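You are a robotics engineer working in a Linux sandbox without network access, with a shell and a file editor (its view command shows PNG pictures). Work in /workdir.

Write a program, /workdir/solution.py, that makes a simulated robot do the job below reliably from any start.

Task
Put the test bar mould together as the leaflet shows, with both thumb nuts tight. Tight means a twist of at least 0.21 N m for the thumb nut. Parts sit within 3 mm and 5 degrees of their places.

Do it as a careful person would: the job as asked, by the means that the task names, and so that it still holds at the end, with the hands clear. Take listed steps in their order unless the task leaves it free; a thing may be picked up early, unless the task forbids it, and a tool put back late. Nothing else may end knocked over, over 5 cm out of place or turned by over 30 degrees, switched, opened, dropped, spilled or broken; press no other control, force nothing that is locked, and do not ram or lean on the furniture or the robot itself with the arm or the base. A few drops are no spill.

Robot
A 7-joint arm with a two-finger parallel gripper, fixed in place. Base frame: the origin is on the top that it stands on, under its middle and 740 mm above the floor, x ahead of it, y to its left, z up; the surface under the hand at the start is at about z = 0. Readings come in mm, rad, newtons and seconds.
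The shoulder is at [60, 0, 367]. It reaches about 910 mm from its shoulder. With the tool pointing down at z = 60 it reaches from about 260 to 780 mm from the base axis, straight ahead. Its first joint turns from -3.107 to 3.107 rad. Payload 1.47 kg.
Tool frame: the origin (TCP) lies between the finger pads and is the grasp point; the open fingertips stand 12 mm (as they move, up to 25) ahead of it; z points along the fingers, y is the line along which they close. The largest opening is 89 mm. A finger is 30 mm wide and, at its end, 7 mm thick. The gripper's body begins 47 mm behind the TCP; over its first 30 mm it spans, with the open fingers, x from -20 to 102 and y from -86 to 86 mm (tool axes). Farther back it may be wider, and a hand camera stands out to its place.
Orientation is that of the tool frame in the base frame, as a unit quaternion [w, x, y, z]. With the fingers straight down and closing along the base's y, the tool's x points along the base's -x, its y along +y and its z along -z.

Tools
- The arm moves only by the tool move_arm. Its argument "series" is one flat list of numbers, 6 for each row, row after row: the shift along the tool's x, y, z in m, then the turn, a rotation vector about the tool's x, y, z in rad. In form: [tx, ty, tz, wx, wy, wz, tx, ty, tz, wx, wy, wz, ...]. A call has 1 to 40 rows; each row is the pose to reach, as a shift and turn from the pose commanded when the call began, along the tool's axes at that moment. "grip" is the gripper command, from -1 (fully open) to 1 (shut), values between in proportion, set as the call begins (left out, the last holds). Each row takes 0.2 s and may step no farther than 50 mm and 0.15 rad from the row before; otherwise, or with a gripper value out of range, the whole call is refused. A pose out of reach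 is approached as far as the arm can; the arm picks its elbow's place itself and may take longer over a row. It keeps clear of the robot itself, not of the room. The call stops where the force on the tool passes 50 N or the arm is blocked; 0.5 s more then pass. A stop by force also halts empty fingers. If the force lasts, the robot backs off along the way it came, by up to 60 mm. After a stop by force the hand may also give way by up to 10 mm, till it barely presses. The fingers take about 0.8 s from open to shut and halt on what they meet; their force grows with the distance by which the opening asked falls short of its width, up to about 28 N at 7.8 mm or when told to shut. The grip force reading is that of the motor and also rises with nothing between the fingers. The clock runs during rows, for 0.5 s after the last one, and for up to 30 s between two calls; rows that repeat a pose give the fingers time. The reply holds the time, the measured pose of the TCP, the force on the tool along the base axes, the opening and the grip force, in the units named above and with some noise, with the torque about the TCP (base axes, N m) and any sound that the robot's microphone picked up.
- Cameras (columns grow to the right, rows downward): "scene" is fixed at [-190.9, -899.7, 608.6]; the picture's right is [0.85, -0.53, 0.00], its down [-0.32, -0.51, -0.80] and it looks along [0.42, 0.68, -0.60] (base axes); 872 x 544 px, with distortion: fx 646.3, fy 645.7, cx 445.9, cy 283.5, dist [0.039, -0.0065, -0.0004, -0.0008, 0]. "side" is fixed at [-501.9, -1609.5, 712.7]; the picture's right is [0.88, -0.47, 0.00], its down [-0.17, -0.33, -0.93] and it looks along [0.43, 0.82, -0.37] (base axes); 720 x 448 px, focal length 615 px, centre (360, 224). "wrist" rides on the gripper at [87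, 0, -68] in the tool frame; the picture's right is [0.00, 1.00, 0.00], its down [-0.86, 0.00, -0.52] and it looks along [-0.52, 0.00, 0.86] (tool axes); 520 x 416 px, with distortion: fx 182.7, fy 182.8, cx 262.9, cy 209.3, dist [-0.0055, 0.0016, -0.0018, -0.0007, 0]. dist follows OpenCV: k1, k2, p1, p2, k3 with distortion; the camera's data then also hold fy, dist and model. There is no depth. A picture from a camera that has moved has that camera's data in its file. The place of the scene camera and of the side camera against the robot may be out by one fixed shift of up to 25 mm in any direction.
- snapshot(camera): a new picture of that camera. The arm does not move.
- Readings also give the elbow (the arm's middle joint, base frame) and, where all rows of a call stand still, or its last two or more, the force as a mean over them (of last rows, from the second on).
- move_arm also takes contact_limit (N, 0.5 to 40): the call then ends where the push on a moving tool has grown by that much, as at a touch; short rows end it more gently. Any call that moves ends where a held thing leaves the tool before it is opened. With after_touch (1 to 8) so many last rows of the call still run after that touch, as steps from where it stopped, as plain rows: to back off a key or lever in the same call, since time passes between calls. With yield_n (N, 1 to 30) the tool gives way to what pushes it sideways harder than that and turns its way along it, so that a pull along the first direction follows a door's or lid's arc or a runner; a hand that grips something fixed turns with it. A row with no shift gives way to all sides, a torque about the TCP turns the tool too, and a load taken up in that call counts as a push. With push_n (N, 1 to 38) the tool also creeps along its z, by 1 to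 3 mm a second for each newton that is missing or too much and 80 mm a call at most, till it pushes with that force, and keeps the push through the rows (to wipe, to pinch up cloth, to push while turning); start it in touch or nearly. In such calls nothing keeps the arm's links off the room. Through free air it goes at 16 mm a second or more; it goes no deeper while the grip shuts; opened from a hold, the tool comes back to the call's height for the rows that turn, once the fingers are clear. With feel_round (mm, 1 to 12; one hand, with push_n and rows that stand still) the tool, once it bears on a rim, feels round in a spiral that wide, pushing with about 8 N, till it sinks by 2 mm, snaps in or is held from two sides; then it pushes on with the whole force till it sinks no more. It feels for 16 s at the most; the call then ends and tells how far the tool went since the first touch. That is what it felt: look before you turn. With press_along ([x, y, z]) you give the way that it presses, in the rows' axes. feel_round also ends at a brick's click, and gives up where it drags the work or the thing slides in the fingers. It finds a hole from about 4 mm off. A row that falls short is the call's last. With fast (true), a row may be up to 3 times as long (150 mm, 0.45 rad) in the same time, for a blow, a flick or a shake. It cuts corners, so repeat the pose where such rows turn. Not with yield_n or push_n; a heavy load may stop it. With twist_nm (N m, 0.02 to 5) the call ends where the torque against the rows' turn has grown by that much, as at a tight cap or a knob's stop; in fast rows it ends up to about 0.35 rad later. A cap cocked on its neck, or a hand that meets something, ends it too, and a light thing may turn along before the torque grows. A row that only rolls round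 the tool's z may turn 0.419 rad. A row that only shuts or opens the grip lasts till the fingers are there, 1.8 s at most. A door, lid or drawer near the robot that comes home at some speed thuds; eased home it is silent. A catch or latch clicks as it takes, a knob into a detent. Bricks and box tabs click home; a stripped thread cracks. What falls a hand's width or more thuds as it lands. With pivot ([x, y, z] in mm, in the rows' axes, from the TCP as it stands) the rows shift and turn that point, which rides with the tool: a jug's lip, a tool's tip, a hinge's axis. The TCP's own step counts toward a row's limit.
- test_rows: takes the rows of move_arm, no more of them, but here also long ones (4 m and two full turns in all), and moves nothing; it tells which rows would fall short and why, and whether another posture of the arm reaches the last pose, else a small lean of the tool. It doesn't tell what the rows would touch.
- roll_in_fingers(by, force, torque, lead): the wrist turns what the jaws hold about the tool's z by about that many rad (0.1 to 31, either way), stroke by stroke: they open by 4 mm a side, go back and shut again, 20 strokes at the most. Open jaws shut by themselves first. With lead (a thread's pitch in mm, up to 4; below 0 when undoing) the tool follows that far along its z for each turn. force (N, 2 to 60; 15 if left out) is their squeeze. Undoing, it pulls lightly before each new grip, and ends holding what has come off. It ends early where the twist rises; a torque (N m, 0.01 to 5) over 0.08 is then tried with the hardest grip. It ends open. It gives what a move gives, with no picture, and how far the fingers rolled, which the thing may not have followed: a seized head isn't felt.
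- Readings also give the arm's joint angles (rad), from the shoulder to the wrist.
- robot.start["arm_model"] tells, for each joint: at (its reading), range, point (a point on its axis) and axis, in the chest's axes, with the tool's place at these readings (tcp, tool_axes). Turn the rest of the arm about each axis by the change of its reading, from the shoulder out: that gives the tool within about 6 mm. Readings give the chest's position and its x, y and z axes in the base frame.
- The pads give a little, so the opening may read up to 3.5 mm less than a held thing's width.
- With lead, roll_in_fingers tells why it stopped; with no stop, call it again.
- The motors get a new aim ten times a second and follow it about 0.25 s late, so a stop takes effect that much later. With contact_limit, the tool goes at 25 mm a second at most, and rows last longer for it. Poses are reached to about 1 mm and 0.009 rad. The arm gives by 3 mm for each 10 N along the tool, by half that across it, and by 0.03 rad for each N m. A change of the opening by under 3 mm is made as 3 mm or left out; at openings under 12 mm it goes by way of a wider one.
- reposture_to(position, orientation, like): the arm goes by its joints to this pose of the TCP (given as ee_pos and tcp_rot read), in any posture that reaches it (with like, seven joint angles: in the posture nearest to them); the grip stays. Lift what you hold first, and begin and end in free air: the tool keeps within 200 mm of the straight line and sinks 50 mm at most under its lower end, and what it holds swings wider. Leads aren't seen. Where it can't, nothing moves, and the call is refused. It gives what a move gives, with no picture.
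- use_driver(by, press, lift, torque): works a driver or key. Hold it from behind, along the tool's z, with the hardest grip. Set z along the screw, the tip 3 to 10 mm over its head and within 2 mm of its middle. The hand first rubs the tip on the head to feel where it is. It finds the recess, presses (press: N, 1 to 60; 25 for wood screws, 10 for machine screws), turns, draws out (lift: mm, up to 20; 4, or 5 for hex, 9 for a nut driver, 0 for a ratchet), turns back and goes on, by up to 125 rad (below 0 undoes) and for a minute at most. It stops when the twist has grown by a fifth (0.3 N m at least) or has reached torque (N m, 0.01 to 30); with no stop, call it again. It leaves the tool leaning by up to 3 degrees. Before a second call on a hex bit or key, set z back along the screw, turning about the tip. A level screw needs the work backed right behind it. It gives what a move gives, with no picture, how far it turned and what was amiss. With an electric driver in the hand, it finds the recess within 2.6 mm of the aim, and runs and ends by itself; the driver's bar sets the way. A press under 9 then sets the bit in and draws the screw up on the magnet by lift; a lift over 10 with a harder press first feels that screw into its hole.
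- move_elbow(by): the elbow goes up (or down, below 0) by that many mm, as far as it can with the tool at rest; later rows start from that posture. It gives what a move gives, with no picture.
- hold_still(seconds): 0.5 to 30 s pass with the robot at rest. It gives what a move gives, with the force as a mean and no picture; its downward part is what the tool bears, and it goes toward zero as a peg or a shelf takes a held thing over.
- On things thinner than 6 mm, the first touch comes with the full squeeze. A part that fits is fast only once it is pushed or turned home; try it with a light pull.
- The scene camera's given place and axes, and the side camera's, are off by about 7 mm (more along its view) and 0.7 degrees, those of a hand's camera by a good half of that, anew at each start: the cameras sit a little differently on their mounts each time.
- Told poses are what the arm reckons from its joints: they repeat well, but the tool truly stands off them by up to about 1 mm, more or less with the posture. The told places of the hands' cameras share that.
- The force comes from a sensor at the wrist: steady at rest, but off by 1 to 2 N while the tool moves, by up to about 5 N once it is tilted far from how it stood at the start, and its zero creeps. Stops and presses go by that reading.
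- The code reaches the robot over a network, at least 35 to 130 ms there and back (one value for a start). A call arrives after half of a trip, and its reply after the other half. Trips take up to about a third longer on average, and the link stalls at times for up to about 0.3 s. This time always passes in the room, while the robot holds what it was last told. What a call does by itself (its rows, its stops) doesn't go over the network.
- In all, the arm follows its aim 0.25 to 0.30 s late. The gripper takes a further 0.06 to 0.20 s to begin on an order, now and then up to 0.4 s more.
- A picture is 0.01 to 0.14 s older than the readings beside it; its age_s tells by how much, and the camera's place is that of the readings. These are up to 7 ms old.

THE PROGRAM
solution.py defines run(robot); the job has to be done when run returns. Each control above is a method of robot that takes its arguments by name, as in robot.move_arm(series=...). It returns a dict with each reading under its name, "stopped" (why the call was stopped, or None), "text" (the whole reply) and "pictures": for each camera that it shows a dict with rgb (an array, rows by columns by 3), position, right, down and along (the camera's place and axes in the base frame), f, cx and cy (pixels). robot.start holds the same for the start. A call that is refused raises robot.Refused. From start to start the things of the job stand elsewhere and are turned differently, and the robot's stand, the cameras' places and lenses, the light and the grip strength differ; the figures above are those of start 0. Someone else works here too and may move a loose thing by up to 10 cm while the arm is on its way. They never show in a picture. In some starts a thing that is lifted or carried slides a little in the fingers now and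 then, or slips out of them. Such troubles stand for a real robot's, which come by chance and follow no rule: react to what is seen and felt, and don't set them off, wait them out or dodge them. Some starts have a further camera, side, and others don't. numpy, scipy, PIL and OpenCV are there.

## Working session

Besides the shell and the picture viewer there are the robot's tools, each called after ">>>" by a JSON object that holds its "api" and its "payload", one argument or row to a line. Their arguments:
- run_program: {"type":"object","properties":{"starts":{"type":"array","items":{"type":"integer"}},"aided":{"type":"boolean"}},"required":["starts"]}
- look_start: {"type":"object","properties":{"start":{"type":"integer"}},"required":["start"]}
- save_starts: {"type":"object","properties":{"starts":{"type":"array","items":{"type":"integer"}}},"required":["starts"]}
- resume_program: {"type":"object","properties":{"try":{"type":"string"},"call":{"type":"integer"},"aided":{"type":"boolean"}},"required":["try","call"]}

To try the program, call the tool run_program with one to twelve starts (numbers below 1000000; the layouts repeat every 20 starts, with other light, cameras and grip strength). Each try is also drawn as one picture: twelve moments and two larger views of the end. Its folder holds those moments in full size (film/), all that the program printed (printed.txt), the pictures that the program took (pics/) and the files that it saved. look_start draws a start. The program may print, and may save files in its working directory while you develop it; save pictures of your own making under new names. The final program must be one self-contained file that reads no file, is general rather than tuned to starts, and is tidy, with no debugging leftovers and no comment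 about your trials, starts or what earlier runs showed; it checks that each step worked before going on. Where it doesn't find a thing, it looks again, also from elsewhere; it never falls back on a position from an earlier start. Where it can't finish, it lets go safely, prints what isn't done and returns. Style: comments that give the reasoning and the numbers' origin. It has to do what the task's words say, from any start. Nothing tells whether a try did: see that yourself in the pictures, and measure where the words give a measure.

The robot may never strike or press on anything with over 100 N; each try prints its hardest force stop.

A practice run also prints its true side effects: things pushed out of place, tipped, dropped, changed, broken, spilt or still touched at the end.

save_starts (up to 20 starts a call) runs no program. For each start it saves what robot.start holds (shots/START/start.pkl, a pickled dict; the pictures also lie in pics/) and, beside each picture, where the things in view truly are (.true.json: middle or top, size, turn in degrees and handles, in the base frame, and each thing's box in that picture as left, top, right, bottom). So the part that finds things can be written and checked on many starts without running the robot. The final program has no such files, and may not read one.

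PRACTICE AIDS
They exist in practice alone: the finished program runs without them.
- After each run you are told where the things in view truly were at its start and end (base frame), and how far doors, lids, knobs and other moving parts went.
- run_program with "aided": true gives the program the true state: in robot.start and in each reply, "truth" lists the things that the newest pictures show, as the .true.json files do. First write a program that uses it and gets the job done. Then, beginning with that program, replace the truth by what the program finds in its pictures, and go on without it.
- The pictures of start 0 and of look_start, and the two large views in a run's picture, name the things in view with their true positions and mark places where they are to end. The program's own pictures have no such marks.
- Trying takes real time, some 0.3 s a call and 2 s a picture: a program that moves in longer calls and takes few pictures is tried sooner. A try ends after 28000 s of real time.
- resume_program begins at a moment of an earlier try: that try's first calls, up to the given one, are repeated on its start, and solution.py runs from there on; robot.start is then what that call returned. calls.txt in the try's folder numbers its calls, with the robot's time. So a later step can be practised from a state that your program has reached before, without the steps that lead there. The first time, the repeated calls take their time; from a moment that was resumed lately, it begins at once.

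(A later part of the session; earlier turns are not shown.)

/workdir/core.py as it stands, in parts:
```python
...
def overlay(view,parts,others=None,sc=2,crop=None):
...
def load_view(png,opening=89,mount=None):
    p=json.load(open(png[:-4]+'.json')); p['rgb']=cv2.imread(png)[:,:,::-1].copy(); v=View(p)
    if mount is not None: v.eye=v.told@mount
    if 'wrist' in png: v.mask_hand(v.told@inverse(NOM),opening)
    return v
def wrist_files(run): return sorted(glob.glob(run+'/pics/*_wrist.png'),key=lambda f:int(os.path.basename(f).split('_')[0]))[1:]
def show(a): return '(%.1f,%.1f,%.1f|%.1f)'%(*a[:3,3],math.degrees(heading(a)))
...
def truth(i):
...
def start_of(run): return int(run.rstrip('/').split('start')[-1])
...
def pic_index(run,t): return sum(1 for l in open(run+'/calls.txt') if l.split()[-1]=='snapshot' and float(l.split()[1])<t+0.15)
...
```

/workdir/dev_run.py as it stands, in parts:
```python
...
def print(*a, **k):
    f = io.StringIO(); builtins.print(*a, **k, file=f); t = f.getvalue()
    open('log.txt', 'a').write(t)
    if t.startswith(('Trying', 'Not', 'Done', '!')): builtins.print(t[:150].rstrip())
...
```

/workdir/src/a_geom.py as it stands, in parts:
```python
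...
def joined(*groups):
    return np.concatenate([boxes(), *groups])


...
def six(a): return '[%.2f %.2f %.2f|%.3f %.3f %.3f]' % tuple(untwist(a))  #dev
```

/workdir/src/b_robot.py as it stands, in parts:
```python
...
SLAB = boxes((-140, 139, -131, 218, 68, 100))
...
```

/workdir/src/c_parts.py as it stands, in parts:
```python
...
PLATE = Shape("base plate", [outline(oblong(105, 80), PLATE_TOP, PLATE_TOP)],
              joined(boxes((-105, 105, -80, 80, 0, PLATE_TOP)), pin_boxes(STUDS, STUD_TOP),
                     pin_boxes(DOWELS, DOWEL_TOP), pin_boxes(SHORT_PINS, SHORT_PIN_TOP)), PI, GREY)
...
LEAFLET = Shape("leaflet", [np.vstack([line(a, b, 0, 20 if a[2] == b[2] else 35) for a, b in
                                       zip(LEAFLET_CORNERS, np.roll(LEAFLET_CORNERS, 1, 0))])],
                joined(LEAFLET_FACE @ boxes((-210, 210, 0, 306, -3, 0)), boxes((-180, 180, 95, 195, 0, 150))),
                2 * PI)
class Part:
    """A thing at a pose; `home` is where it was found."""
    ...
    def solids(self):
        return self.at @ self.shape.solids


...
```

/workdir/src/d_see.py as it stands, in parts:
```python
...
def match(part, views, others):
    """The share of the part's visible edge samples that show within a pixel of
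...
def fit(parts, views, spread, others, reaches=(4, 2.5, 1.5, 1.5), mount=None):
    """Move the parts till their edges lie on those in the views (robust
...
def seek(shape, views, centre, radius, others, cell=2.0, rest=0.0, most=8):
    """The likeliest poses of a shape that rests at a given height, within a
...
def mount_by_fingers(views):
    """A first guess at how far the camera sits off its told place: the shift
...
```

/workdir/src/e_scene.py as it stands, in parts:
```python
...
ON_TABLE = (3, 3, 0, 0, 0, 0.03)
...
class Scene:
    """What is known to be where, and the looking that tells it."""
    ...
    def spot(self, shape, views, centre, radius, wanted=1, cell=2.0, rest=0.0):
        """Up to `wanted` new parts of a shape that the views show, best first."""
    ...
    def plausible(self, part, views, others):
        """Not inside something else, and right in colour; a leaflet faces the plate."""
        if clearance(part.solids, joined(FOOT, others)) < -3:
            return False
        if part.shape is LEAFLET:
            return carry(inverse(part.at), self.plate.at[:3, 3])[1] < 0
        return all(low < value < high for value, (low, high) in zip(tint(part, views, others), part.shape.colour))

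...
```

>>> {"api": "run_program", "payload": {
  "starts": [7,14,4,1],
  "aided": true
}}

```text
start 7: the program ran to its end; ended at 899 s after 618 calls; force stops 0; side effects: none; picture: runs/027_start7/film.png
truly, at the start (base frame, mm): slotted end bar middle [201.0, 229.0, 11.0], turned -85.0 degrees; clamp strap middle [236.0, 371.0, 5.0], turned -82.0 degrees; slotted end bar middle [204.0, 306.0, 11.0], turned -86.0 degrees; clamp strap middle [165.0, 439.0, 5.0], turned -96.0 degrees; divider strip middle [247.0, -137.0, 23.0], turned -130.0 degrees; divider strip middle [272.0, -157.0, 23.0], turned -130.0 degrees; divider strip middle [296.0, -178.0, 23.0], turned -130.0 degrees; divider strip middle [321.0, -198.0, 23.0], turned -130.0 degrees; divider strip middle [345.0, -219.0, 23.0], turned -130.0 degrees; stop block middle [134.0, -262.0, 19.0], turned -124.0 degrees; stop block middle [121.0, -318.0, 19.0], turned -93.0 degrees; stop block middle [187.0, -319.0, 19.0], turned -94.0 degrees; thumb nut middle [107.0, -372.0, 9.0], turned -114.0 degrees; thumb nut middle [224.0, -405.0, 9.0], turned -64.0 degrees; leaflet middle [514.0, -75.0, 133.0], turned -91.0 degrees; divider holder middle [296.0, -178.0, 10.0], turned -130.0 degrees
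truly, at the end (base frame, mm): slotted end bar middle [240.0, 128.0, 29.0], turned 90.0 degrees; clamp strap middle [240.0, -26.0, 45.0], turned -90.0 degrees; slotted end bar middle [240.0, -27.0, 29.0], turned -90.0 degrees; clamp strap middle [241.0, 128.0, 45.0], turned -90.0 degrees; divider strip middle [293.0, 51.0, 29.0], turned -90.0 degrees; divider strip middle [266.0, 51.0, 29.0], turned -90.0 degrees; divider strip middle [240.0, 51.0, 29.0], turned -90.0 degrees; divider strip middle [214.0, 51.0, 29.0], turned -90.0 degrees; divider strip middle [189.0, 51.0, 29.0], turned -90.0 degrees; stop block middle [254.0, 60.0, 37.0], turned -90.0 degrees; stop block middle [202.0, 11.0, 37.0], turned 0.0 degrees; stop block middle [227.0, 36.0, 37.0], turned 0.0 degrees; thumb nut middle [240.0, 127.0, 59.0], turned -44.0 degrees; thumb nut middle [240.0, -27.0, 59.0], turned -43.0 degrees; mould base plate middle [240.0, 50.0, 33.0], turned -90.0 degrees; divider holder middle [296.0, -178.0, 10.0], turned -130.0 degrees
Done.

start 14: the program ran to its end; ended at 774 s after 719 calls; force stops 0; side effects: none; picture: runs/027_start14/film.png
truly, at the start (base frame, mm): slotted end bar middle [212.0, 110.0, 11.0], turned -85.0 degrees; clamp strap middle [107.0, 272.0, 5.0], turned -91.0 degrees; slotted end bar middle [334.0, 211.0, 11.0], turned -87.0 degrees; clamp strap middle [279.0, 382.0, 5.0], turned -71.0 degrees; divider strip middle [97.0, -271.0, 23.0], turned -107.0 degrees; divider strip middle [128.0, -280.0, 23.0], turned -107.0 degrees; divider strip middle [158.0, -289.0, 23.0], turned -107.0 degrees; divider strip middle [189.0, -299.0, 23.0], turned -107.0 degrees; divider strip middle [220.0, -308.0, 23.0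], turned -107.0 degrees; stop block middle [258.0, -451.0, 19.0], turned -131.0 degrees; stop block middle [286.0, -330.0, 19.0], turned -93.0 degrees; stop block middle [301.0, -440.0, 19.0], turned -67.0 degrees; thumb nut middle [173.0, -459.0, 9.0], turned -99.0 degrees; thumb nut middle [348.0, -448.0, 9.0], turned -67.0 degrees; leaflet middle [471.0, -172.0, 133.0], turned -94.0 degrees; mould base plate middle [240.0, -50.0, 33.0], turned -90.0 degrees
truly, at the end (base frame, mm): slotted end bar middle [240.0, -128.0, 29.0], turned -90.0 degrees; clamp strap middle [241.0, -127.0, 45.0], turned -90.0 degrees; slotted end bar middle [241.0, 27.0, 29.0], turned 90.0 degrees; clamp strap middle [241.0, 27.0, 45.0], turned -90.0 degrees; divider strip middle [189.0, -51.0, 29.0], turned -90.0 degrees; divider strip middle [214.0, -51.0, 29.0], turned -90.0 degrees; divider strip middle [241.0, -50.0, 29.0], turned -90.0 degrees; divider strip middle [267.0, -51.0, 29.0], turned -90.0 degrees; divider strip middle [293.0, -51.0, 29.0], turned -90.0 degrees; stop block middle [227.0, -65.0, 37.0], turned 180.0 degrees; stop block middle [202.0, -91.0, 37.0], turned -1.0 degrees; stop block middle [253.0, -39.0, 37.0], turned -90.0 degrees; thumb nut middle [173.0, -459.0, 9.0], turned -99.0 degrees; thumb nut middle [240.0, 27.0, 65.0], turned -22.0 degrees; mould base plate middle [240.0, -50.0, 33.0], turned -90.0 degrees; leaflet middle [471.0, -172.0, 133.0], turned -94.0 degrees
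Trying again: the arm fell short of a pose
Trying again: no clear way to [240.  27. 109.]
Trying again: no clear way to [240.  27. 109.]
Trying again: no clear way to [240.  27. 109.]
Trying again: no clear way to [240.  27. 109.]
Trying again: no clear way to [240.  27. 109.]
Trying again: no clear way to [240.  27. 109.]
Trying again: no clear way to [240.  27. 109.]
Trying again: no clear way to [240.  27. 109.]
Trying again: no clear way to [240.  27. 109.]
Trying again: no clear way to [240.  27. 109.]
Not done: gave up after ten attempts

start 4: the program ran to its end; ended at 916 s after 632 calls; force stops 0; side effects: none; picture: runs/027_start4/film.png
truly, at the start (base frame, mm): slotted end bar middle [312.0, 6.0, 11.0], turned -101.0 degrees; clamp strap middle [214.0, 175.0, 5.0], turned -89.0 degrees; slotted end bar middle [241.0, 94.0, 11.0], turned -75.0 degrees; clamp strap middle [124.0, 260.0, 5.0], turned -104.0 degrees; divider strip middle [273.0, -381.0, 23.0], turned -85.0 degrees; divider strip middle [305.0, -378.0, 23.0], turned -85.0 degrees; divider strip middle [337.0, -376.0, 23.0], turned -85.0 degrees; divider strip middle [369.0, -373.0, 23.0], turned -85.0 degrees; divider strip middle [401.0, -370.0, 23.0], turned -85.0 degrees; stop block middle [153.0, -511.0, 19.0], turned -63.0 degrees; stop block middle [222.0, -522.0, 19.0], turned -99.0 degrees; stop block middle [203.0, -447.0, 19.0], turned -104.0 degrees; thumb nut middle [44.0, -527.0, 9.0], turned -123.0 degrees; thumb nut middle [331.0, -560.0, 9.0], turned -93.0 degrees; leaflet middle [561.0, -135.0, 133.0], turned -90.0 degrees; mould base plate middle [240.0, -150.0, 33.0], turned -90.0 degrees
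truly, at the end (base frame, mm): slotted end bar middle [240.0, -228.0, 29.0], turned -90.0 degrees; clamp strap middle [241.0, -228.0, 45.0], turned -90.0 degrees; slotted end bar middle [240.0, -72.0, 29.0], turned 90.0 degrees; clamp strap middle [241.0, -74.0, 45.0], turned -90.0 degrees; divider strip middle [188.0, -151.0, 29.0], turned -90.0 degrees; divider strip middle [215.0, -151.0, 29.0], turned -90.0 degrees; divider strip middle [292.0, -149.0, 29.0], turned -90.0 degrees; divider strip middle [240.0, -151.0, 29.0], turned -90.0 degrees; divider strip middle [267.0, -149.0, 29.0], turned -90.0 degrees; stop block middle [201.0, -190.0, 37.0], turned -90.0 degrees; stop block middle [227.0, -166.0, 37.0], turned -90.0 degrees; stop block middle [253.0, -141.0, 37.0], turned -90.0 degrees; thumb nut middle [240.0, -227.0, 59.0], turned 129.0 degrees; thumb nut middle [240.0, -73.0, 59.0], turned 151.0 degrees; mould base plate middle [240.0, -150.0, 33.0], turned -90.0 degrees; leaflet middle [561.0, -135.0, 133.0], turned -90.0 degrees
! dropped divider [ 233. -166.   85.] 0.0
Trying again: the divider has left the fingers
Trying again: stopped on the way: the held thing left the tool; the commanded pose is now the measured one
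! dropped divider [ 335. -376.   85.] 0.0
! dropped clamp strap [ 259. -166.   85.] 0.0
Trying again: the clamp strap has left the fingers
Trying again: a part is no longer where it was
Done.

start 1: the program ran to its end; ended at 49 s after 31 calls; force stops 0; side effects: none; picture: runs/027_start1/film.png
truly, at the start (base frame, mm): slotted end bar middle [186.0, 310.0, 11.0], turned -85.0 degrees; clamp strap middle [159.0, 467.0, 5.0], turned -90.0 degrees; slotted end bar middle [251.0, 387.0, 11.0], turned -96.0 degrees; clamp strap middle [172.0, 535.0, 5.0], turned -101.0 degrees; divider strip middle [233.0, -84.0, 23.0], turned -101.0 degrees; divider strip middle [265.0, -91.0, 23.0], turned -101.0 degrees; divider strip middle [296.0, -97.0, 23.0], turned -101.0 degrees; divider strip middle [328.0, -103.0, 23.0], turned -101.0 degrees; divider strip middle [359.0, -110.0, 23.0], turned -101.0 degrees; stop block middle [163.0, -212.0, 19.0], turned -99.0 degrees; stop block middle [139.0, -153.0, 19.0], turned -91.0 degrees; stop block middle [267.0, -203.0, 19.0], turned -54.0 degrees; thumb nut middle [84.0, -198.0, 9.0], turned -54.0 degrees; thumb nut middle [332.0, -281.0, 9.0], turned -67.0 degrees; leaflet middle [493.0, 218.0, 133.0], turned -99.0 degrees; divider holder middle [296.0, -97.0, 10.0], turned -101.0 degrees
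truly, at the end (base frame, mm): slotted end bar middle [186.0, 310.0, 11.0], turned -85.0 degrees; clamp strap middle [159.0, 467.0, 5.0], turned -90.0 degrees; slotted end bar middle [251.0, 387.0, 11.0], turned -96.0 degrees; clamp strap middle [172.0, 535.0, 5.0], turned -101.0 degrees; divider strip middle [233.0, -84.0, 23.0], turned -101.0 degrees; divider strip middle [265.0, -91.0, 23.0], turned -101.0 degrees; divider strip middle [296.0, -97.0, 23.0], turned -101.0 degrees; divider strip middle [328.0, -103.0, 23.0], turned -101.0 degrees; divider strip middle [359.0, -110.0, 23.0], turned -101.0 degrees; stop block middle [163.0, -212.0, 19.0], turned -99.0 degrees; stop block middle [139.0, -153.0, 19.0], turned -91.0 degrees; stop block middle [267.0, -203.0, 19.0], turned -54.0 degrees; thumb nut middle [84.0, -198.0, 9.0], turned -54.0 degrees; thumb nut middle [332.0, -281.0, 9.0], turned -67.0 degrees; leaflet middle [493.0, 218.0, 133.0], turned -99.0 degrees; mould base plate middle [240.0, 150.0, 33.0], turned -90.0 degrees
Not done: the leaflet, which the hand has to keep clear of, was not found
```

```bash
cd /workdir; grep -n -B7 -A9 "dropped" runs/027_start4/log.txt | cut -c1-180; grep -A30 "== tighten" runs/027_start7/log.txt | head -24 | cut -c1-220
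```

```text
37-plate [0.25 -0.45 0.36|0.001 0.004 0.006] 0.82 283
38-sits divider [0.52 0.08 -0.37|-0.000 -0.001 -0.009] 1.00
39-== divider @205.9 
40-plan 2.7 (305.6,-378.7,11.5|-84.8) [-6.48 0.00 -41.64|0.000 -0.150 0.000] (0.0,-26.0,18.0|0.0) 0
41-confirm 1.00 76 [-0.50 -0.49 0.00|0.000 0.000 -0.001] 7
42-confirm 0.97 77 [0.09 -0.44 1.13|-0.000 0.001 0.003] 7
43-grip 6.1 [ 0.1 -0.3  0.7] [-0.06 -0.31 1.11|0.006 0.000 -0.001]
44:! dropped divider [ 233. -166.   85.] 0.0
45-Trying again: the divider has left the fingers
46-== setback @225.4 
47-search [ 233. -166.   85.] [0, 0, 0, 0, 0] (305.4,-377.9,11.5|95.0)
48-plan 2.7 (305.4,-377.9,11.5|-85.0) [-6.48 0.00 -41.64|0.000 -0.150 0.000] (0.0,-26.0,18.0|0.0) 0
49-confirm 1.00 76 [-0.78 -0.83 0.00|-0.000 0.000 0.001] 7
50-confirm 0.97 77 [0.05 0.01 1.26|0.000 0.001 -0.000] 7
51-grip 6.1 [ 0.1 -0.1  0.5] [0.59 0.17 1.85|0.001 -0.003 0.000]
52-hand [-7.71 -1.34 1.69|-0.000 0.026 -0.002] 0.94 32 plate [0.33 -0.61 0.46|0.007 -0.001 0.002] 0.84 305
53-hand [0.25 0.24 -0.18|-0.000 0.002 -0.002] 0.88 32 plate [0.26 -0.76 0.44|0.008 -0.001 0.003] 0.79 226
--
69-== divider @314.0 
70-plan 2.1 (337.5,-375.9,11.5|-84.8) [0.52 0.00 -41.64|0.000 -0.150 0.000] (0.0,26.0,18.0|0.0) 0
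71-confirm 1.00 76 [-0.48 -0.70 0.00|-0.000 0.000 -0.002] 5
72-confirm 1.00 76 [-0.15 -0.20 0.71|-0.000 0.001 -0.000] 5
73-grip 6.1 [0.1 0.3 0.4] [0.48 0.16 0.77|-0.001 0.003 -0.001]
74-Trying again: stopped on the way: the held thing left the tool; the commanded pose is now the measured one
75-== setback @330.4 
76:! dropped divider [ 335. -376.   85.] 0.0
77-search [ 335. -376.   85.] [0, 0, 0, 0, 0] (337.6,-376.3,11.5|95.0)
78-plan 2.1 (401.3,-370.2,11.5|-84.8) [0.52 0.00 -41.64|0.000 -0.150 0.000] (0.0,26.0,18.0|0.0) 0
79-confirm 1.00 76 [-0.56 -0.81 0.00|-0.000 -0.000 -0.001] 2
80-confirm 0.99 77 [-0.11 -0.12 0.95|-0.000 0.001 -0.003] 2
81-grip 6.1 [-0.3  0.   0.5] [0.02 0.21 1.34|-0.002 -0.001 -0.001]
82-hand [-0.24 -1.01 -0.26|0.000 0.005 -0.000] 0.96 34 plate [1.09 0.07 1.07|-0.000 0.002 0.002] 0.94 268
83-hand [-0.22 -0.99 -0.23|0.000 0.005 -0.001] 1.00 34 plate [0.45 -0.35 0.47|-0.002 0.008 0.001] 0.89 246
84-end -1 along 2.5 False level False in short -0.5 [-1.8 -1.8  4.4] [-1.76 -0.10 -0.47|0.001 -0.003 0.003] False
85-plate [0.42 -0.50 0.59|-0.003 0.008 -0.000] 0.91 299
--
125-plate [1.07 -0.20 0.76|-0.002 0.002 0.002] 0.89 239
126-sits stop block [0.44 0.08 0.38|-0.001 0.005 -0.009] 0.88
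127-== clamp strap @486.7 
128-plan 2.4 (215.8,175.7,0.0|1.2) [-6.87 0.00 -28.08|0.000 -0.150 0.000] (77.0,0.0,40.0|90.0) 0
129-confirm 1.00 124 [-0.53 -1.07 0.00|0.000 0.000 -0.002] 2
130-confirm 1.00 132 [0.39 -0.71 1.41|-0.001 0.000 0.001] 2
131-grip 33.9 [-0.1 -0.1  0.2] [-0.85 -0.50 1.53|-0.001 0.001 -0.004]
132:! dropped clamp strap [ 259. -166.   85.] 0.0
133-Trying again: the clamp strap has left the fingers
134-== setback @503.0 
135-search [ 259. -166.   85.] [0, 0, 0, 1, 0] (331.8,-560.4,0.0|0.0)
136-search [ 240. -150.    0.] [0, 0, 0, 0, 0] (242.1,173.8,0.0|2.5)
137-plan 2.4 (242.1,173.8,0.0|2.5) [1.13 0.00 -28.08|0.000 -0.150 0.000] (77.0,0.0,40.0|90.0) 0
138-confirm 1.00 124 [-1.15 -0.10 0.00|0.000 0.000 -0.002] 2
139-confirm 1.00 132 [-0.10 -0.20 1.10|-0.000 0.002 0.001] 2
140-grip 33.9 [0.2 0.6 0.8] [-0.11 -0.56 1.32|0.001 -0.002 -0.002]
141-hand [0.24 -0.62 -0.03|0.000 -0.004 -0.003] 1.00 105 plate [0.10 1.41 1.81|0.002 0.003 0.001] 0.94 280
== tighten @608.4 
stroke 1.3 (240.3,-26.1,77.8|119.8) (240.3,-26.1,77.8|-40.6)
plate [-1.05 -0.14 1.01|-0.005 0.004 0.001] 0.92 177
grip 27.6 [-1.7 -2.3  2.3] -0.03 roll 2.8 (241.6,-27.8,78.9|-41.0) [-0.1 -6.3  0.6] 0.02 None 0.02
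grip 27.6 [-2.5 -1.9  3.2] -0.02 roll 5.6 (241.0,-27.3,78.6|-41.0) [-1.5 -4.9  0.6] 0.04 None 0.04
grip 26.0 [-2.5 -1.9  2.7] -0.01 roll 8.4 (241.0,-27.2,78.6|-40.9) [-2.2 -4.4  0.5] 0.04 None 0.04
grip 27.6 [-2.7 -2.8  2.3] 0.00 roll 11.2 (240.7,-26.8,78.3|-40.9) [-2.5 -4.5  0.3] -0.03 None -0.03
grip 26.7 [-2.3 -2.3  1.6] -0.02 roll 14.0 (240.6,-26.9,78.5|-41.0) [-2.2 -3.9  0.5] 0.02 None 0.02
grip 27.6 [-2.1 -3.4  3.3] 0.01 roll 16.8 (241.1,-27.3,78.7|-41.1) [-1.6 -4.6  0.4] 0.02 None 0.02
grip 26.7 [-1.7 -2.4  2.9] -0.04 roll 19.6 (240.6,-26.8,78.9|-41.0) [-2.5 -3.5  0.2] 0.02 None 0.02
grip 27.6 [-2.  -2.4  1.9] -0.01 roll 22.5 (240.7,-26.7,78.4|-41.1) [-2.6 -3.7  0.3] 0.02 None 0.02
grip 26.7 [-2.2 -2.7  2.9] -0.02 roll 25.3 (240.8,-26.9,78.4|-41.3) [-2.6 -3.7  0.3] -0.02 None -0.02
grip 27.6 [-2.2 -2.8  1.2] -0.01 roll 28.1 (240.8,-27.0,78.8|-40.9) [-1.7 -5.8  0.2] -0.02 None -0.02
grip 26.7 [-1.7 -2.9  0.1] -0.02 roll 30.9 (240.8,-27.0,78.8|-41.0) [-1.2 -5.3  0.4] -0.02 None -0.02
grip 28.0 [-2.4 -1.4  0.4] -0.01 roll 33.7 (240.7,-27.1,78.3|-40.9) [-2.2 -4.8  0.2] 0.01 None 0.01
grip 26.0 [-3.8 -3.6  7.5] -0.04 roll 36.5 (241.0,-27.0,78.2|-40.6) [-1.1 -6.5 -1.6] 0.02 None 0.02
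grip 28.0 [-3.2 -3.5  2.3] 0.01 roll 39.3 (241.3,-27.2,77.6|-40.9) [-1.4 -4.9  0.1] -0.03 None -0.03
grip 27.2 [-2.8 -2.6  3.9] 0.12 roll 40.2 (241.1,-25.2,77.8|70.3) [-1.3 -0.2  0.7] -0.24 stopped in row 12: the torque grew by the amount asked; the commanded pose is now the measured one 0.19
grip 26.7 [-2.2 -2.3  2.5] -0.03 roll 40.7 (240.0,-26.3,78.6|114.4) [ 0.2 -0.8  0.4] -0.29 stopped in row 3: the torque grew by the amount asked; the commanded pose is now the measured one 0.34
== thumb nut @746.7 
plan 2.2 (106.5,-371.9,-0.0|-72.8) [1.67 0.00 -32.78|0.000 -0.150 0.000] (-77.0,0.0,56.0|120.0) 0
confirm 1.00 38 [-0.58 0.06 -0.00|0.000 -0.000 -0.000] 1
confirm 0.95 41 [-0.88 0.02 0.48|0.000 0.000 0.000] 1
grip 28.0 [ 0.1 -0.5  0.1] [0.84 -0.37 0.34|-0.001 0.000 -0.001]
```

```bash
cd /workdir; grep -A26 "== tighten" runs/027_start14/log.txt | cut -c1-250; cat runs/027_start1/log.txt; cat runs/027_start1/calls.txt | awk '{print $NF}' | tr '\n' ' '
```

```text
== tighten @505.8 
stroke 1.3 (240.5,26.9,77.8|-150.0) (240.5,26.9,77.8|49.6)
SHUN [ 1.1  0.1 -1.1  2.8 -2.8 -0.3 -0.8] : the arm would meet the robot's body; short by 0.0 mm and 2.705 rad; another posture of the arm rea
SHUN [ 1.5  1.2 -1.6  3.  -1.7 -1.2 -2. ] : the arm would meet the robot's body; short by 0.0 mm and 2.705 rad; another posture of the arm rea
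SHUN [ 1.5  0.5 -1.6  2.9 -2.  -0.6 -1.8] : the arm would meet the robot's body; short by 0.0 mm and 2.705 rad; another posture of the arm rea
SHUN [-0.4  0.1  0.6  2.7  3.  -0.3 -0.2] : the arm would meet the robot's body; short by 0.0 mm and 2.705 rad; another posture of the arm rea
SHUN [ 2.  -0.4 -1.5  2.9  2.2 -0.5  0.8] : the arm would meet the robot's body; short by 0.0 mm and 2.705 rad; another posture of the arm rea
joints [ 1.99 -0.36 -1.55  2.86  2.23 -0.46  0.78]
Trying again: no clear way to [240.  27. 109.]
== setback @537.3 
stroke 1.3 (240.5,26.9,77.8|-150.0) (240.5,26.9,77.8|49.6)
SHUN [-0.8  0.1  1.2  2.8  2.7 -0.3  0.1] : the arm would meet the robot's body; short by 0.0 mm and 2.705 rad; another posture of the arm rea
SHUN [ 2.3 -0.1 -2.   2.8  2.8 -0.3  0.1] : the arm would meet the robot's body; short by 0.0 mm and 2.705 rad; another posture of the arm rea
SHUN [-0.2  0.1  0.4  2.7  3.  -0.3 -0.2] : the arm would meet the robot's body; short by 0.0 mm and 2.705 rad; another posture of the arm rea
SHUN [ 1.1  0.1 -1.   2.8 -2.8 -0.3 -0.8] : the arm would meet the robot's body; short by 0.0 mm and 2.705 rad; another posture of the arm rea
SHUN [-2.3 -0.1  2.4  2.7 -2.9 -0.3 -0.7] : the arm would meet the robot's body; short by 0.0 mm and 2.705 rad; another posture of the arm rea
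joints [-2.3  -0.1   2.35  2.74 -2.92 -0.34 -0.67]
Trying again: no clear way to [240.  27. 109.]
== setback @578.7 
stroke 1.3 (240.5,26.9,77.8|-150.0) (240.5,26.9,77.8|49.6)
SHUN [-1.8 -0.2  1.7  2.8 -2.5 -0.4 -1.2] : the arm would meet the robot's body; short by 0.0 mm and 2.705 rad; another posture of the arm rea
SHUN [-1.7 -0.7  1.5  2.9 -1.9 -0.7 -1.9] : the arm would meet the robot's body; short by 0.0 mm and 2.705 rad; another posture of the arm rea
SHUN [-2.3 -0.1  2.3  2.7 -2.9 -0.3 -0.7] : the arm would meet the robot's body; short by 0.0 mm and 2.705 rad; another posture of the arm rea
SHUN [ 1.5  1.2 -1.6  3.  -1.6 -1.2 -2. ] : the arm would meet the robot's body; short by 0.0 mm and 2.705 rad; another posture of the arm rea
SHUN [ 1.5  0.5 -1.6  2.9 -2.  -0.6 -1.8] : the arm would meet the robot's body; short by 0.0 mm and 2.705 rad; another posture of the arm rea
joints [ 1.46  0.53 -1.64  2.9  -2.01 -0.6  -1.76]
Trying again: no clear way to [240.  27. 109.]
Not done: the leaflet, which the hand has to keep clear of, was not found
move_arm test_rows move_arm snapshot reposture_to reposture_to snapshot reposture_to reposture_to snapshot reposture_to reposture_to snapshot reposture_to reposture_to reposture_to snapshot reposture_to reposture_to reposture_to reposture_to snapshot test_rows move_arm snapshot reposture_to reposture_to snapshot reposture_to reposture_to snapshot 
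```

```bash
cd /workdir; sed -n 52,58p runs/027_start4/log.txt | cut -c1-200; grep -B6 -A8 "SHORT" runs/027_start14/log.txt | cut -c1-250; cat t9.py; cat t18.py
```

```text
hand [-7.71 -1.34 1.69|-0.000 0.026 -0.002] 0.94 32 plate [0.33 -0.61 0.46|0.007 -0.001 0.002] 0.84 305
hand [0.25 0.24 -0.18|-0.000 0.002 -0.002] 0.88 32 plate [0.26 -0.76 0.44|0.008 -0.001 0.003] 0.79 226
low end caught in short 22.5 [0.3 0.1 0.9] [-2.76 -0.16 29.64|-0.002 0.109 0.004] True
hand [7.38 0.34 -1.65|0.000 -0.017 -0.002] 0.93 36 plate [0.28 -0.73 0.41|0.007 -0.001 0.002] 0.76 232
end 1 along 1.9 True level False in short 0.1 [-0.6  1.1  2. ] [1.30 0.00 0.09|-0.001 0.008 -0.002] True
plate [0.61 -0.40 0.79|-0.001 0.008 0.001] 0.87 305
sits divider [0.35 0.87 0.48|-0.000 0.004 -0.004] 0.99
grip 5.9 [-0.4 -0.7  0. ] [0.66 -0.19 0.46|0.003 -0.002 -0.001]
hand [0.41 -0.34 0.78|0.000 -0.001 0.001] 0.86 39 plate [0.93 -0.24 1.04|0.001 0.008 -0.002] 0.92 283
hand [-1.36 -1.13 -5.65|0.000 -0.006 0.002] 0.95 39 plate [0.14 -0.21 -0.14|-0.005 0.016 0.001] 0.66 254
end 1 along -0.4 True level True in short 21.1 [-0.6  2.  -0.5] [-0.82 -0.37 21.59|-0.002 0.086 -0.003] True
hand [0.07 0.04 0.27|0.000 -0.000 0.001] 0.95 38 plate [0.29 -0.35 0.35|0.004 0.017 -0.005] 0.70 277
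end 1 along -1.3 True level True in short 19.7 [-0.1 -0.6 -0.4] [0.75 -0.56 19.90|-0.001 0.044 -0.000] True
SHORT [-0.93 -0.06  0.69  2.96  0.74  0.36  0.63] joints allow a turn about the tool's z of: [2.443, -3.665]
chest position: [0.1, -0.2, 367.0]
chest axes: [[1.0, 0.0, 0.0], [0.0, 1.0, 0.0], [0.0, 0.0
Trying again: the arm fell short of a pose
== setback @333.2 
hand [0.31 0.18 0.79|0.000 -0.002 0.001] 0.90 39 plate [0.59 -1.03 0.17|-0.001 0.009 -0.005] 0.83 289
hand [0.27 0.21 0.67|0.000 -0.002 0.001] 0.95 39 plate [0.13 -0.70 -0.37|-0.002 0.017 0.001] 0.71 276
end 1 along 0.1 True level False in short -1.8 [-0.4 -0.3 -0.1] [-0.21 -0.07 -1.79|-0.002 0.003 -0.001] False
plate [0.03 -1.39 -0.15|-0.004 0.011 0.001] 0.72 316
from core import *
import sys,time,collections
for run in sys.argv[1:]:
    sc=Scene(None,None); F=wrist_files(run); t=time.time()
    m0=mount_by_fingers([load_view(f) for f in F[:3]]); V=[load_view(f,89,m0) for f in F[:11]]
    sc.mount=m0; sc.plate=sc.spot(PLATE,V[:3],V[0].tool[:2,3],520,1,3)[0]; sc.mount=fit([sc.plate],V[:3],ON_TABLE,SLAB,mount=m0)
    for v in V[3:]: v.eye=v.told@sc.mount
    sc.leaflet=sc.spot(LEAFLET,V[:5],sc.plate.at[:2,3],360,1,4)[0]
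    sc.take_stock(V[:5],V[5:])
    tp,tl,P=truth(start_of(run)); bad=[]
    for p in sc.loose:
        q=min((q for q in P if q.shape is p.shape),key=lambda q:distance(p.at,q.at)); da=(heading(p.at)-heading(q.at)+p.shape.period/2)%p.shape.period-p.shape.period/2
        if distance(p.at,q.at)>3 or (abs(da)>.1 and p.shape is not NUT): bad.append((p.shape.name,show(p.at),show(q.at)))
    print('==',run[-7:],round(time.time()-t),show(inverse(tp.at)@sc.plate.at),[sc.missing(s) for s in COUNTS],bad,flush=True)
from core import *
import sys
# montage of wrist pictures by call numbers range
run=sys.argv[1]; F=wrist_files(run); idx=list(map(int,sys.argv[2].split(',')))
crop=list(map(int,sys.argv[3].split(','))) if len(sys.argv)>3 else [0,0,520,416]; sc=float(sys.argv[4]) if len(sys.argv)>4 else 1
ims=[cv2.resize(cv2.imread(F[i])[crop[1]:crop[3],crop[0]:crop[2]],None,fx=sc,fy=sc,interpolation=cv2.INTER_CUBIC) for i in idx]
n=max(1,int(1600//ims[0].shape[1])); 
while len(ims)%n and len(ims)>n: ims.append(ims[0]*0)
cv2.imwrite('v/a.png',np.vstack([np.hstack(ims[k:k+n]) for k in range(0,len(ims),n)]))
```

```bash
cd /workdir; grep -n "== \|^hand" runs/027_start14/log.txt | sed -n 8,22p | cut -c1-60; python3 - <<'E'
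from core import *
for run,t in (('runs/027_start14',333.2),('runs/027_start4',225.4)): print(pic_index(run,t))
E
grep -c snapshot runs/027_start14/calls.txt;  grep snapshot runs/027_start14/calls.txt | awk '$2>280 && $2<350 {print NR-1, $2}' | tr '\n' ';';  grep snapshot runs/027_start4/calls.txt | awk '$2>225 && $2<290 {print NR-1, $2}' | tr '\n' ';'
```

```text
29:hand [0.02 -0.78 -1.20|0.000 0.004 0.002] 0.94 38 plate [
30:hand [-0.02 -0.69 -1.19|0.000 0.003 0.001] 0.95 38 plate 
34:== divider @180.6 1
39:hand [-1.40 -0.66 -2.06|-0.000 -0.017 -0.001] 1.00 31 pla
40:hand [-0.05 0.09 -1.29|-0.000 -0.016 -0.002] 1.00 32 plat
44:== divider @220.5 
49:hand [-0.05 -0.79 0.21|0.000 0.017 0.001] 0.80 30 plate [
50:hand [3.48 -0.95 -2.88|0.000 0.095 0.001] 0.88 35 plate [
54:== divider @259.3 
59:hand [-0.70 -0.71 -0.24|0.000 0.011 0.000] 0.91 33 plate 
60:hand [-0.99 -0.81 -0.51|0.000 0.013 -0.000] 0.94 33 plate
64:== divider @293.6 
69:hand [0.41 -0.34 0.78|0.000 -0.001 0.001] 0.86 39 plate [
70:hand [-1.36 -1.13 -5.65|0.000 -0.006 0.002] 0.95 39 plate
72:hand [0.07 0.04 0.27|0.000 -0.000 0.001] 0.95 38 plate [0
46
32
79
39 280.5;40 293.6;41 302.7;42 305.9;43 310.6;44 314.4;45 325.4;46 336.8;47 339.5;32 229.5;33 234.8;34 247.0;35 250.3;36 255.1;37 258.3;38 263.4;39 278.2;40 289.1;
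```

```bash
cd /workdir; python3 t18.py runs/027_start14 31,32,33,43,44,45 130,0,390,416 2; cp v/a.png v/b.png; python3 t18.py runs/027_start4 35,36,37,38 130,0,390,416 1.5
```

```text
(no output)
```

View /workdir/v/b.png

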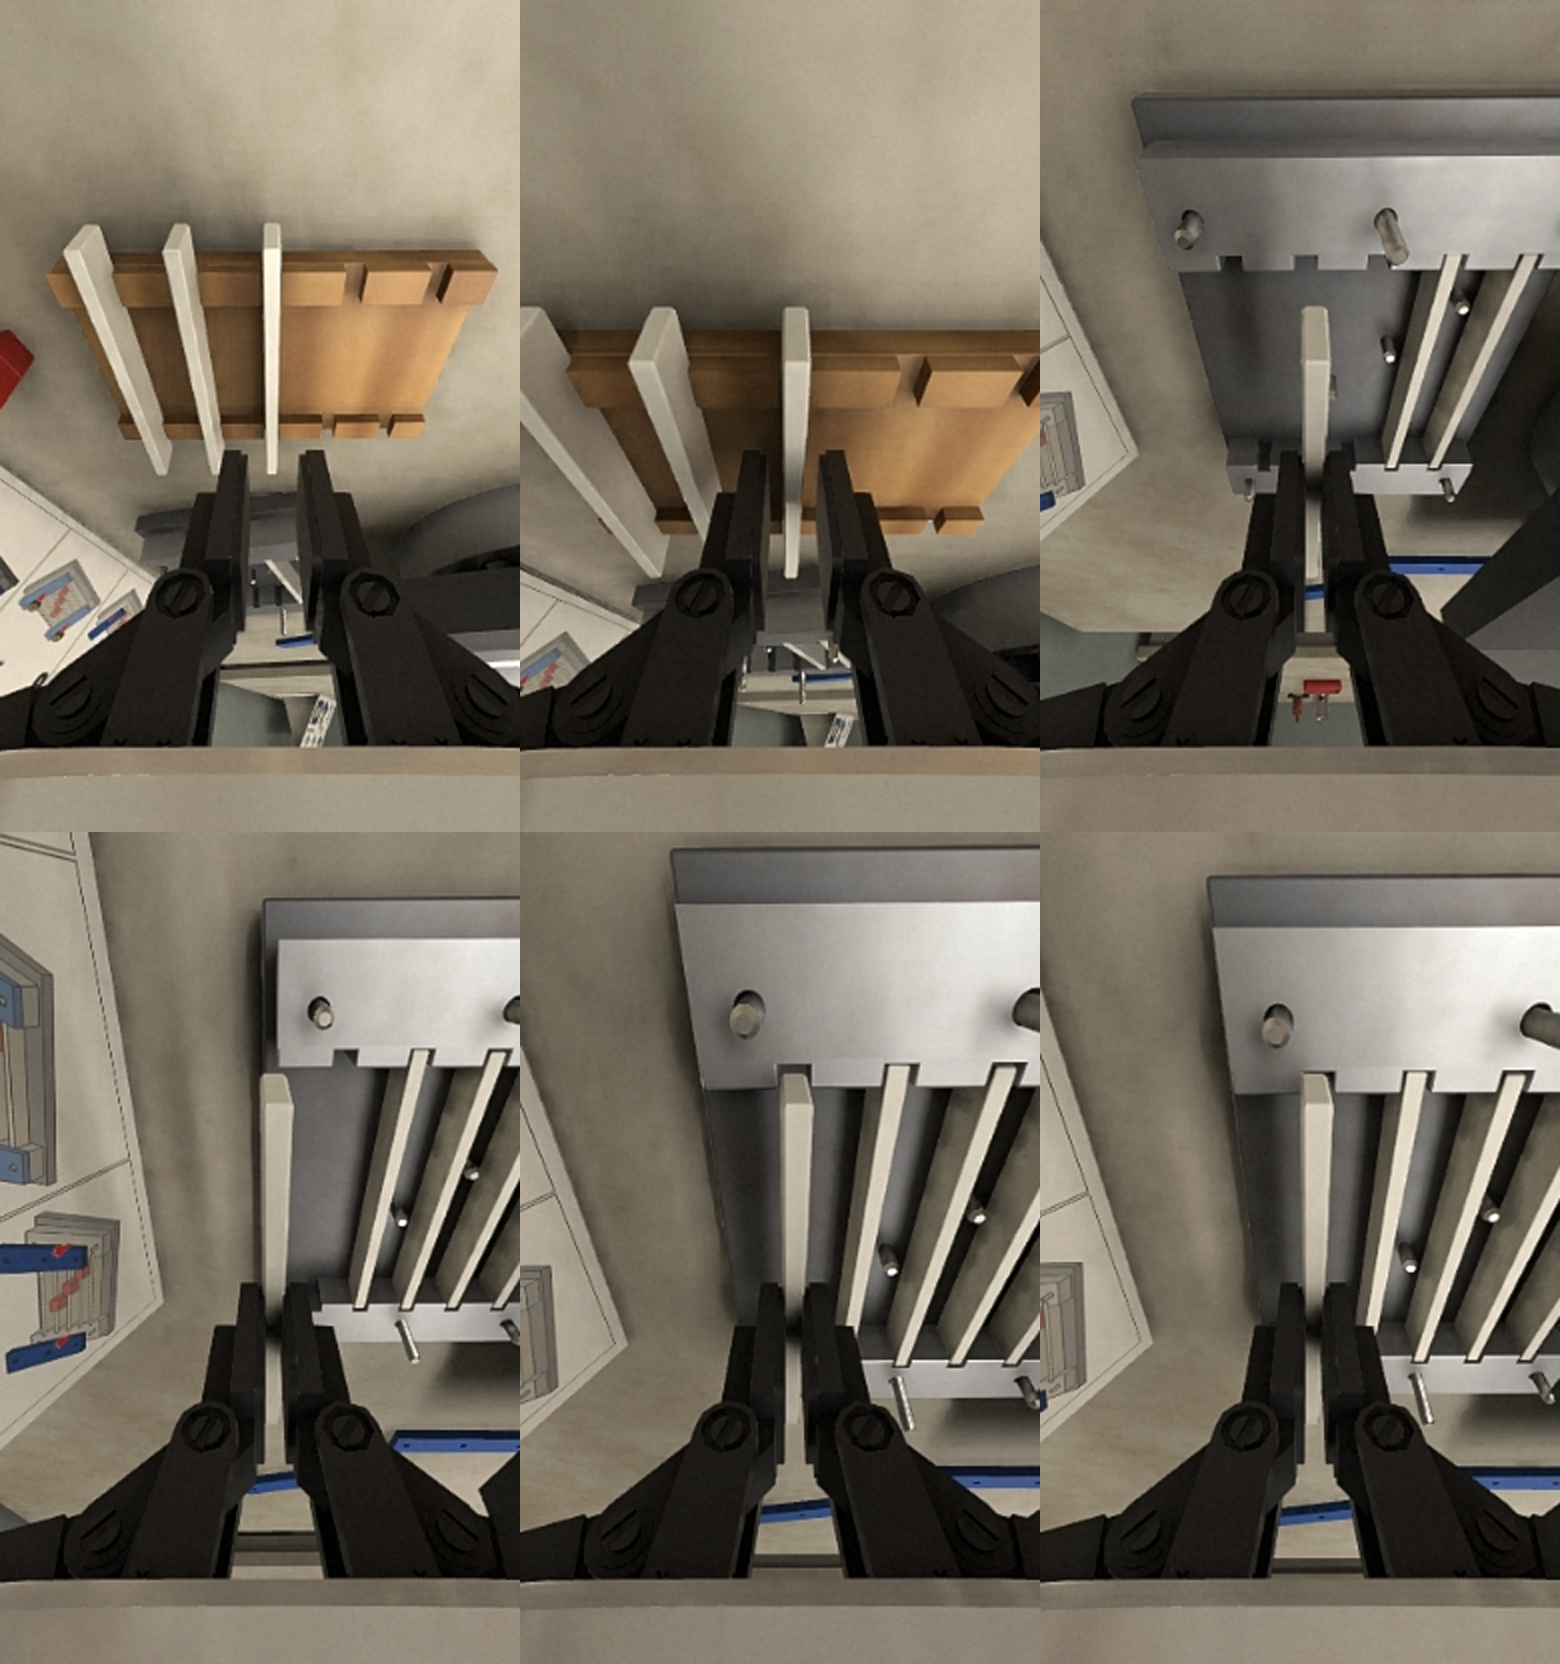

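```bash
cd /workdir; cat > t22.py <<'E'
from core import *
import sys
run=sys.argv[1]
sc=Scene(None,None); F=wrist_files(run)
m0=mount_by_fingers([load_view(f) for f in F[:3]]); V=[load_view(f,89,m0) for f in F[:11]]
sc.mount=m0; sc.plate=sc.spot(PLATE,V[:3],V[0].tool[:2,3],520,1,3)[0]; sc.mount=fit([sc.plate],V[:3],ON_TABLE,SLAB,mount=m0)
print(six(m0),six(sc.mount),show(sc.plate.at))
for v in V[3:]: v.eye=v.told@sc.mount
tp,tl,P=truth(start_of(run)); print('true',show(tl.at))
others=joined(SLAB,sc.solids())
for n in (5,7,9):
  for at in seek(LEAFLET,V[:n],sc.plate.at[:2,3],360,others,4,0,4):
    p=Part(LEAFLET,at); ok=sc.plausible(p,V[:n],others); fit([p],V[:n],(8,8,0,0,0,.1),others); print(n,show(at),ok,show(p.at),'%.2f %d'%match(p,V[:n],others))
p=Part(LEAFLET,tl.at); fit([p],V[:9],(8,8,0,0,0,.1),others); print(show(p.at),[ '%.2f %d'%match(p,[v],others) for v in V])
ims=[overlay(v,[p,sc.plate],sc=1) for v in V[:9]]
cv2.imwrite('v/a.png',np.vstack([np.hstack(ims[k:k+3]) for k in (0,3,6)]))
E
python3 t22.py runs/027_start1
```

```text
[3.50 1.60 0.90|0.000 0.000 0.000] [4.68 3.21 -2.04|-0.002 -0.001 -0.007] (236.6,148.5,0.0|90.1)
true (397.7,233.1,0.0|-99.0)
5 (400.6,240.5,0.0|-98.3) True (399.4,238.4,-0.0|-98.0) 0.44 161
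5 (384.6,132.5,0.0|-98.3) True (384.1,134.0,-0.0|-98.4) 0.32 195
5 (408.6,296.5,0.0|-98.3) True (406.8,294.9,-0.0|-97.9) 0.37 149
5 (388.6,168.5,0.0|-98.3) True (386.3,163.1,-0.0|-97.9) 0.38 183
7 (400.6,240.5,0.0|-98.3) True (400.5,239.6,0.0|-97.9) 0.46 184
7 (384.6,136.5,0.0|-98.3) True (383.0,135.4,-0.0|-97.7) 0.34 230
7 (404.6,264.5,0.0|-98.3) True (402.2,260.5,0.0|-97.7) 0.43 177
7 (408.6,296.5,0.0|-98.3) True (407.6,296.8,0.0|-97.7) 0.35 166
9 (400.6,240.5,0.0|-98.3) True (398.3,237.5,0.0|-98.1) 0.46 268
9 (384.6,136.5,0.0|-98.3) True (382.1,136.3,-0.0|-98.3) 0.40 319
9 (408.6,296.5,0.0|-98.3) True (406.6,296.6,0.0|-98.1) 0.40 241
9 (388.6,172.5,0.0|-98.3) True (387.0,170.5,0.0|-98.6) 0.39 301
(396.1,230.9,0.0|-98.9) ['0.77 49', '0.46 37', '0.82 28', '0.32 22', '0.37 28', '0.36 12', '0.46 12', '0.88 46', '0.69 39']
```

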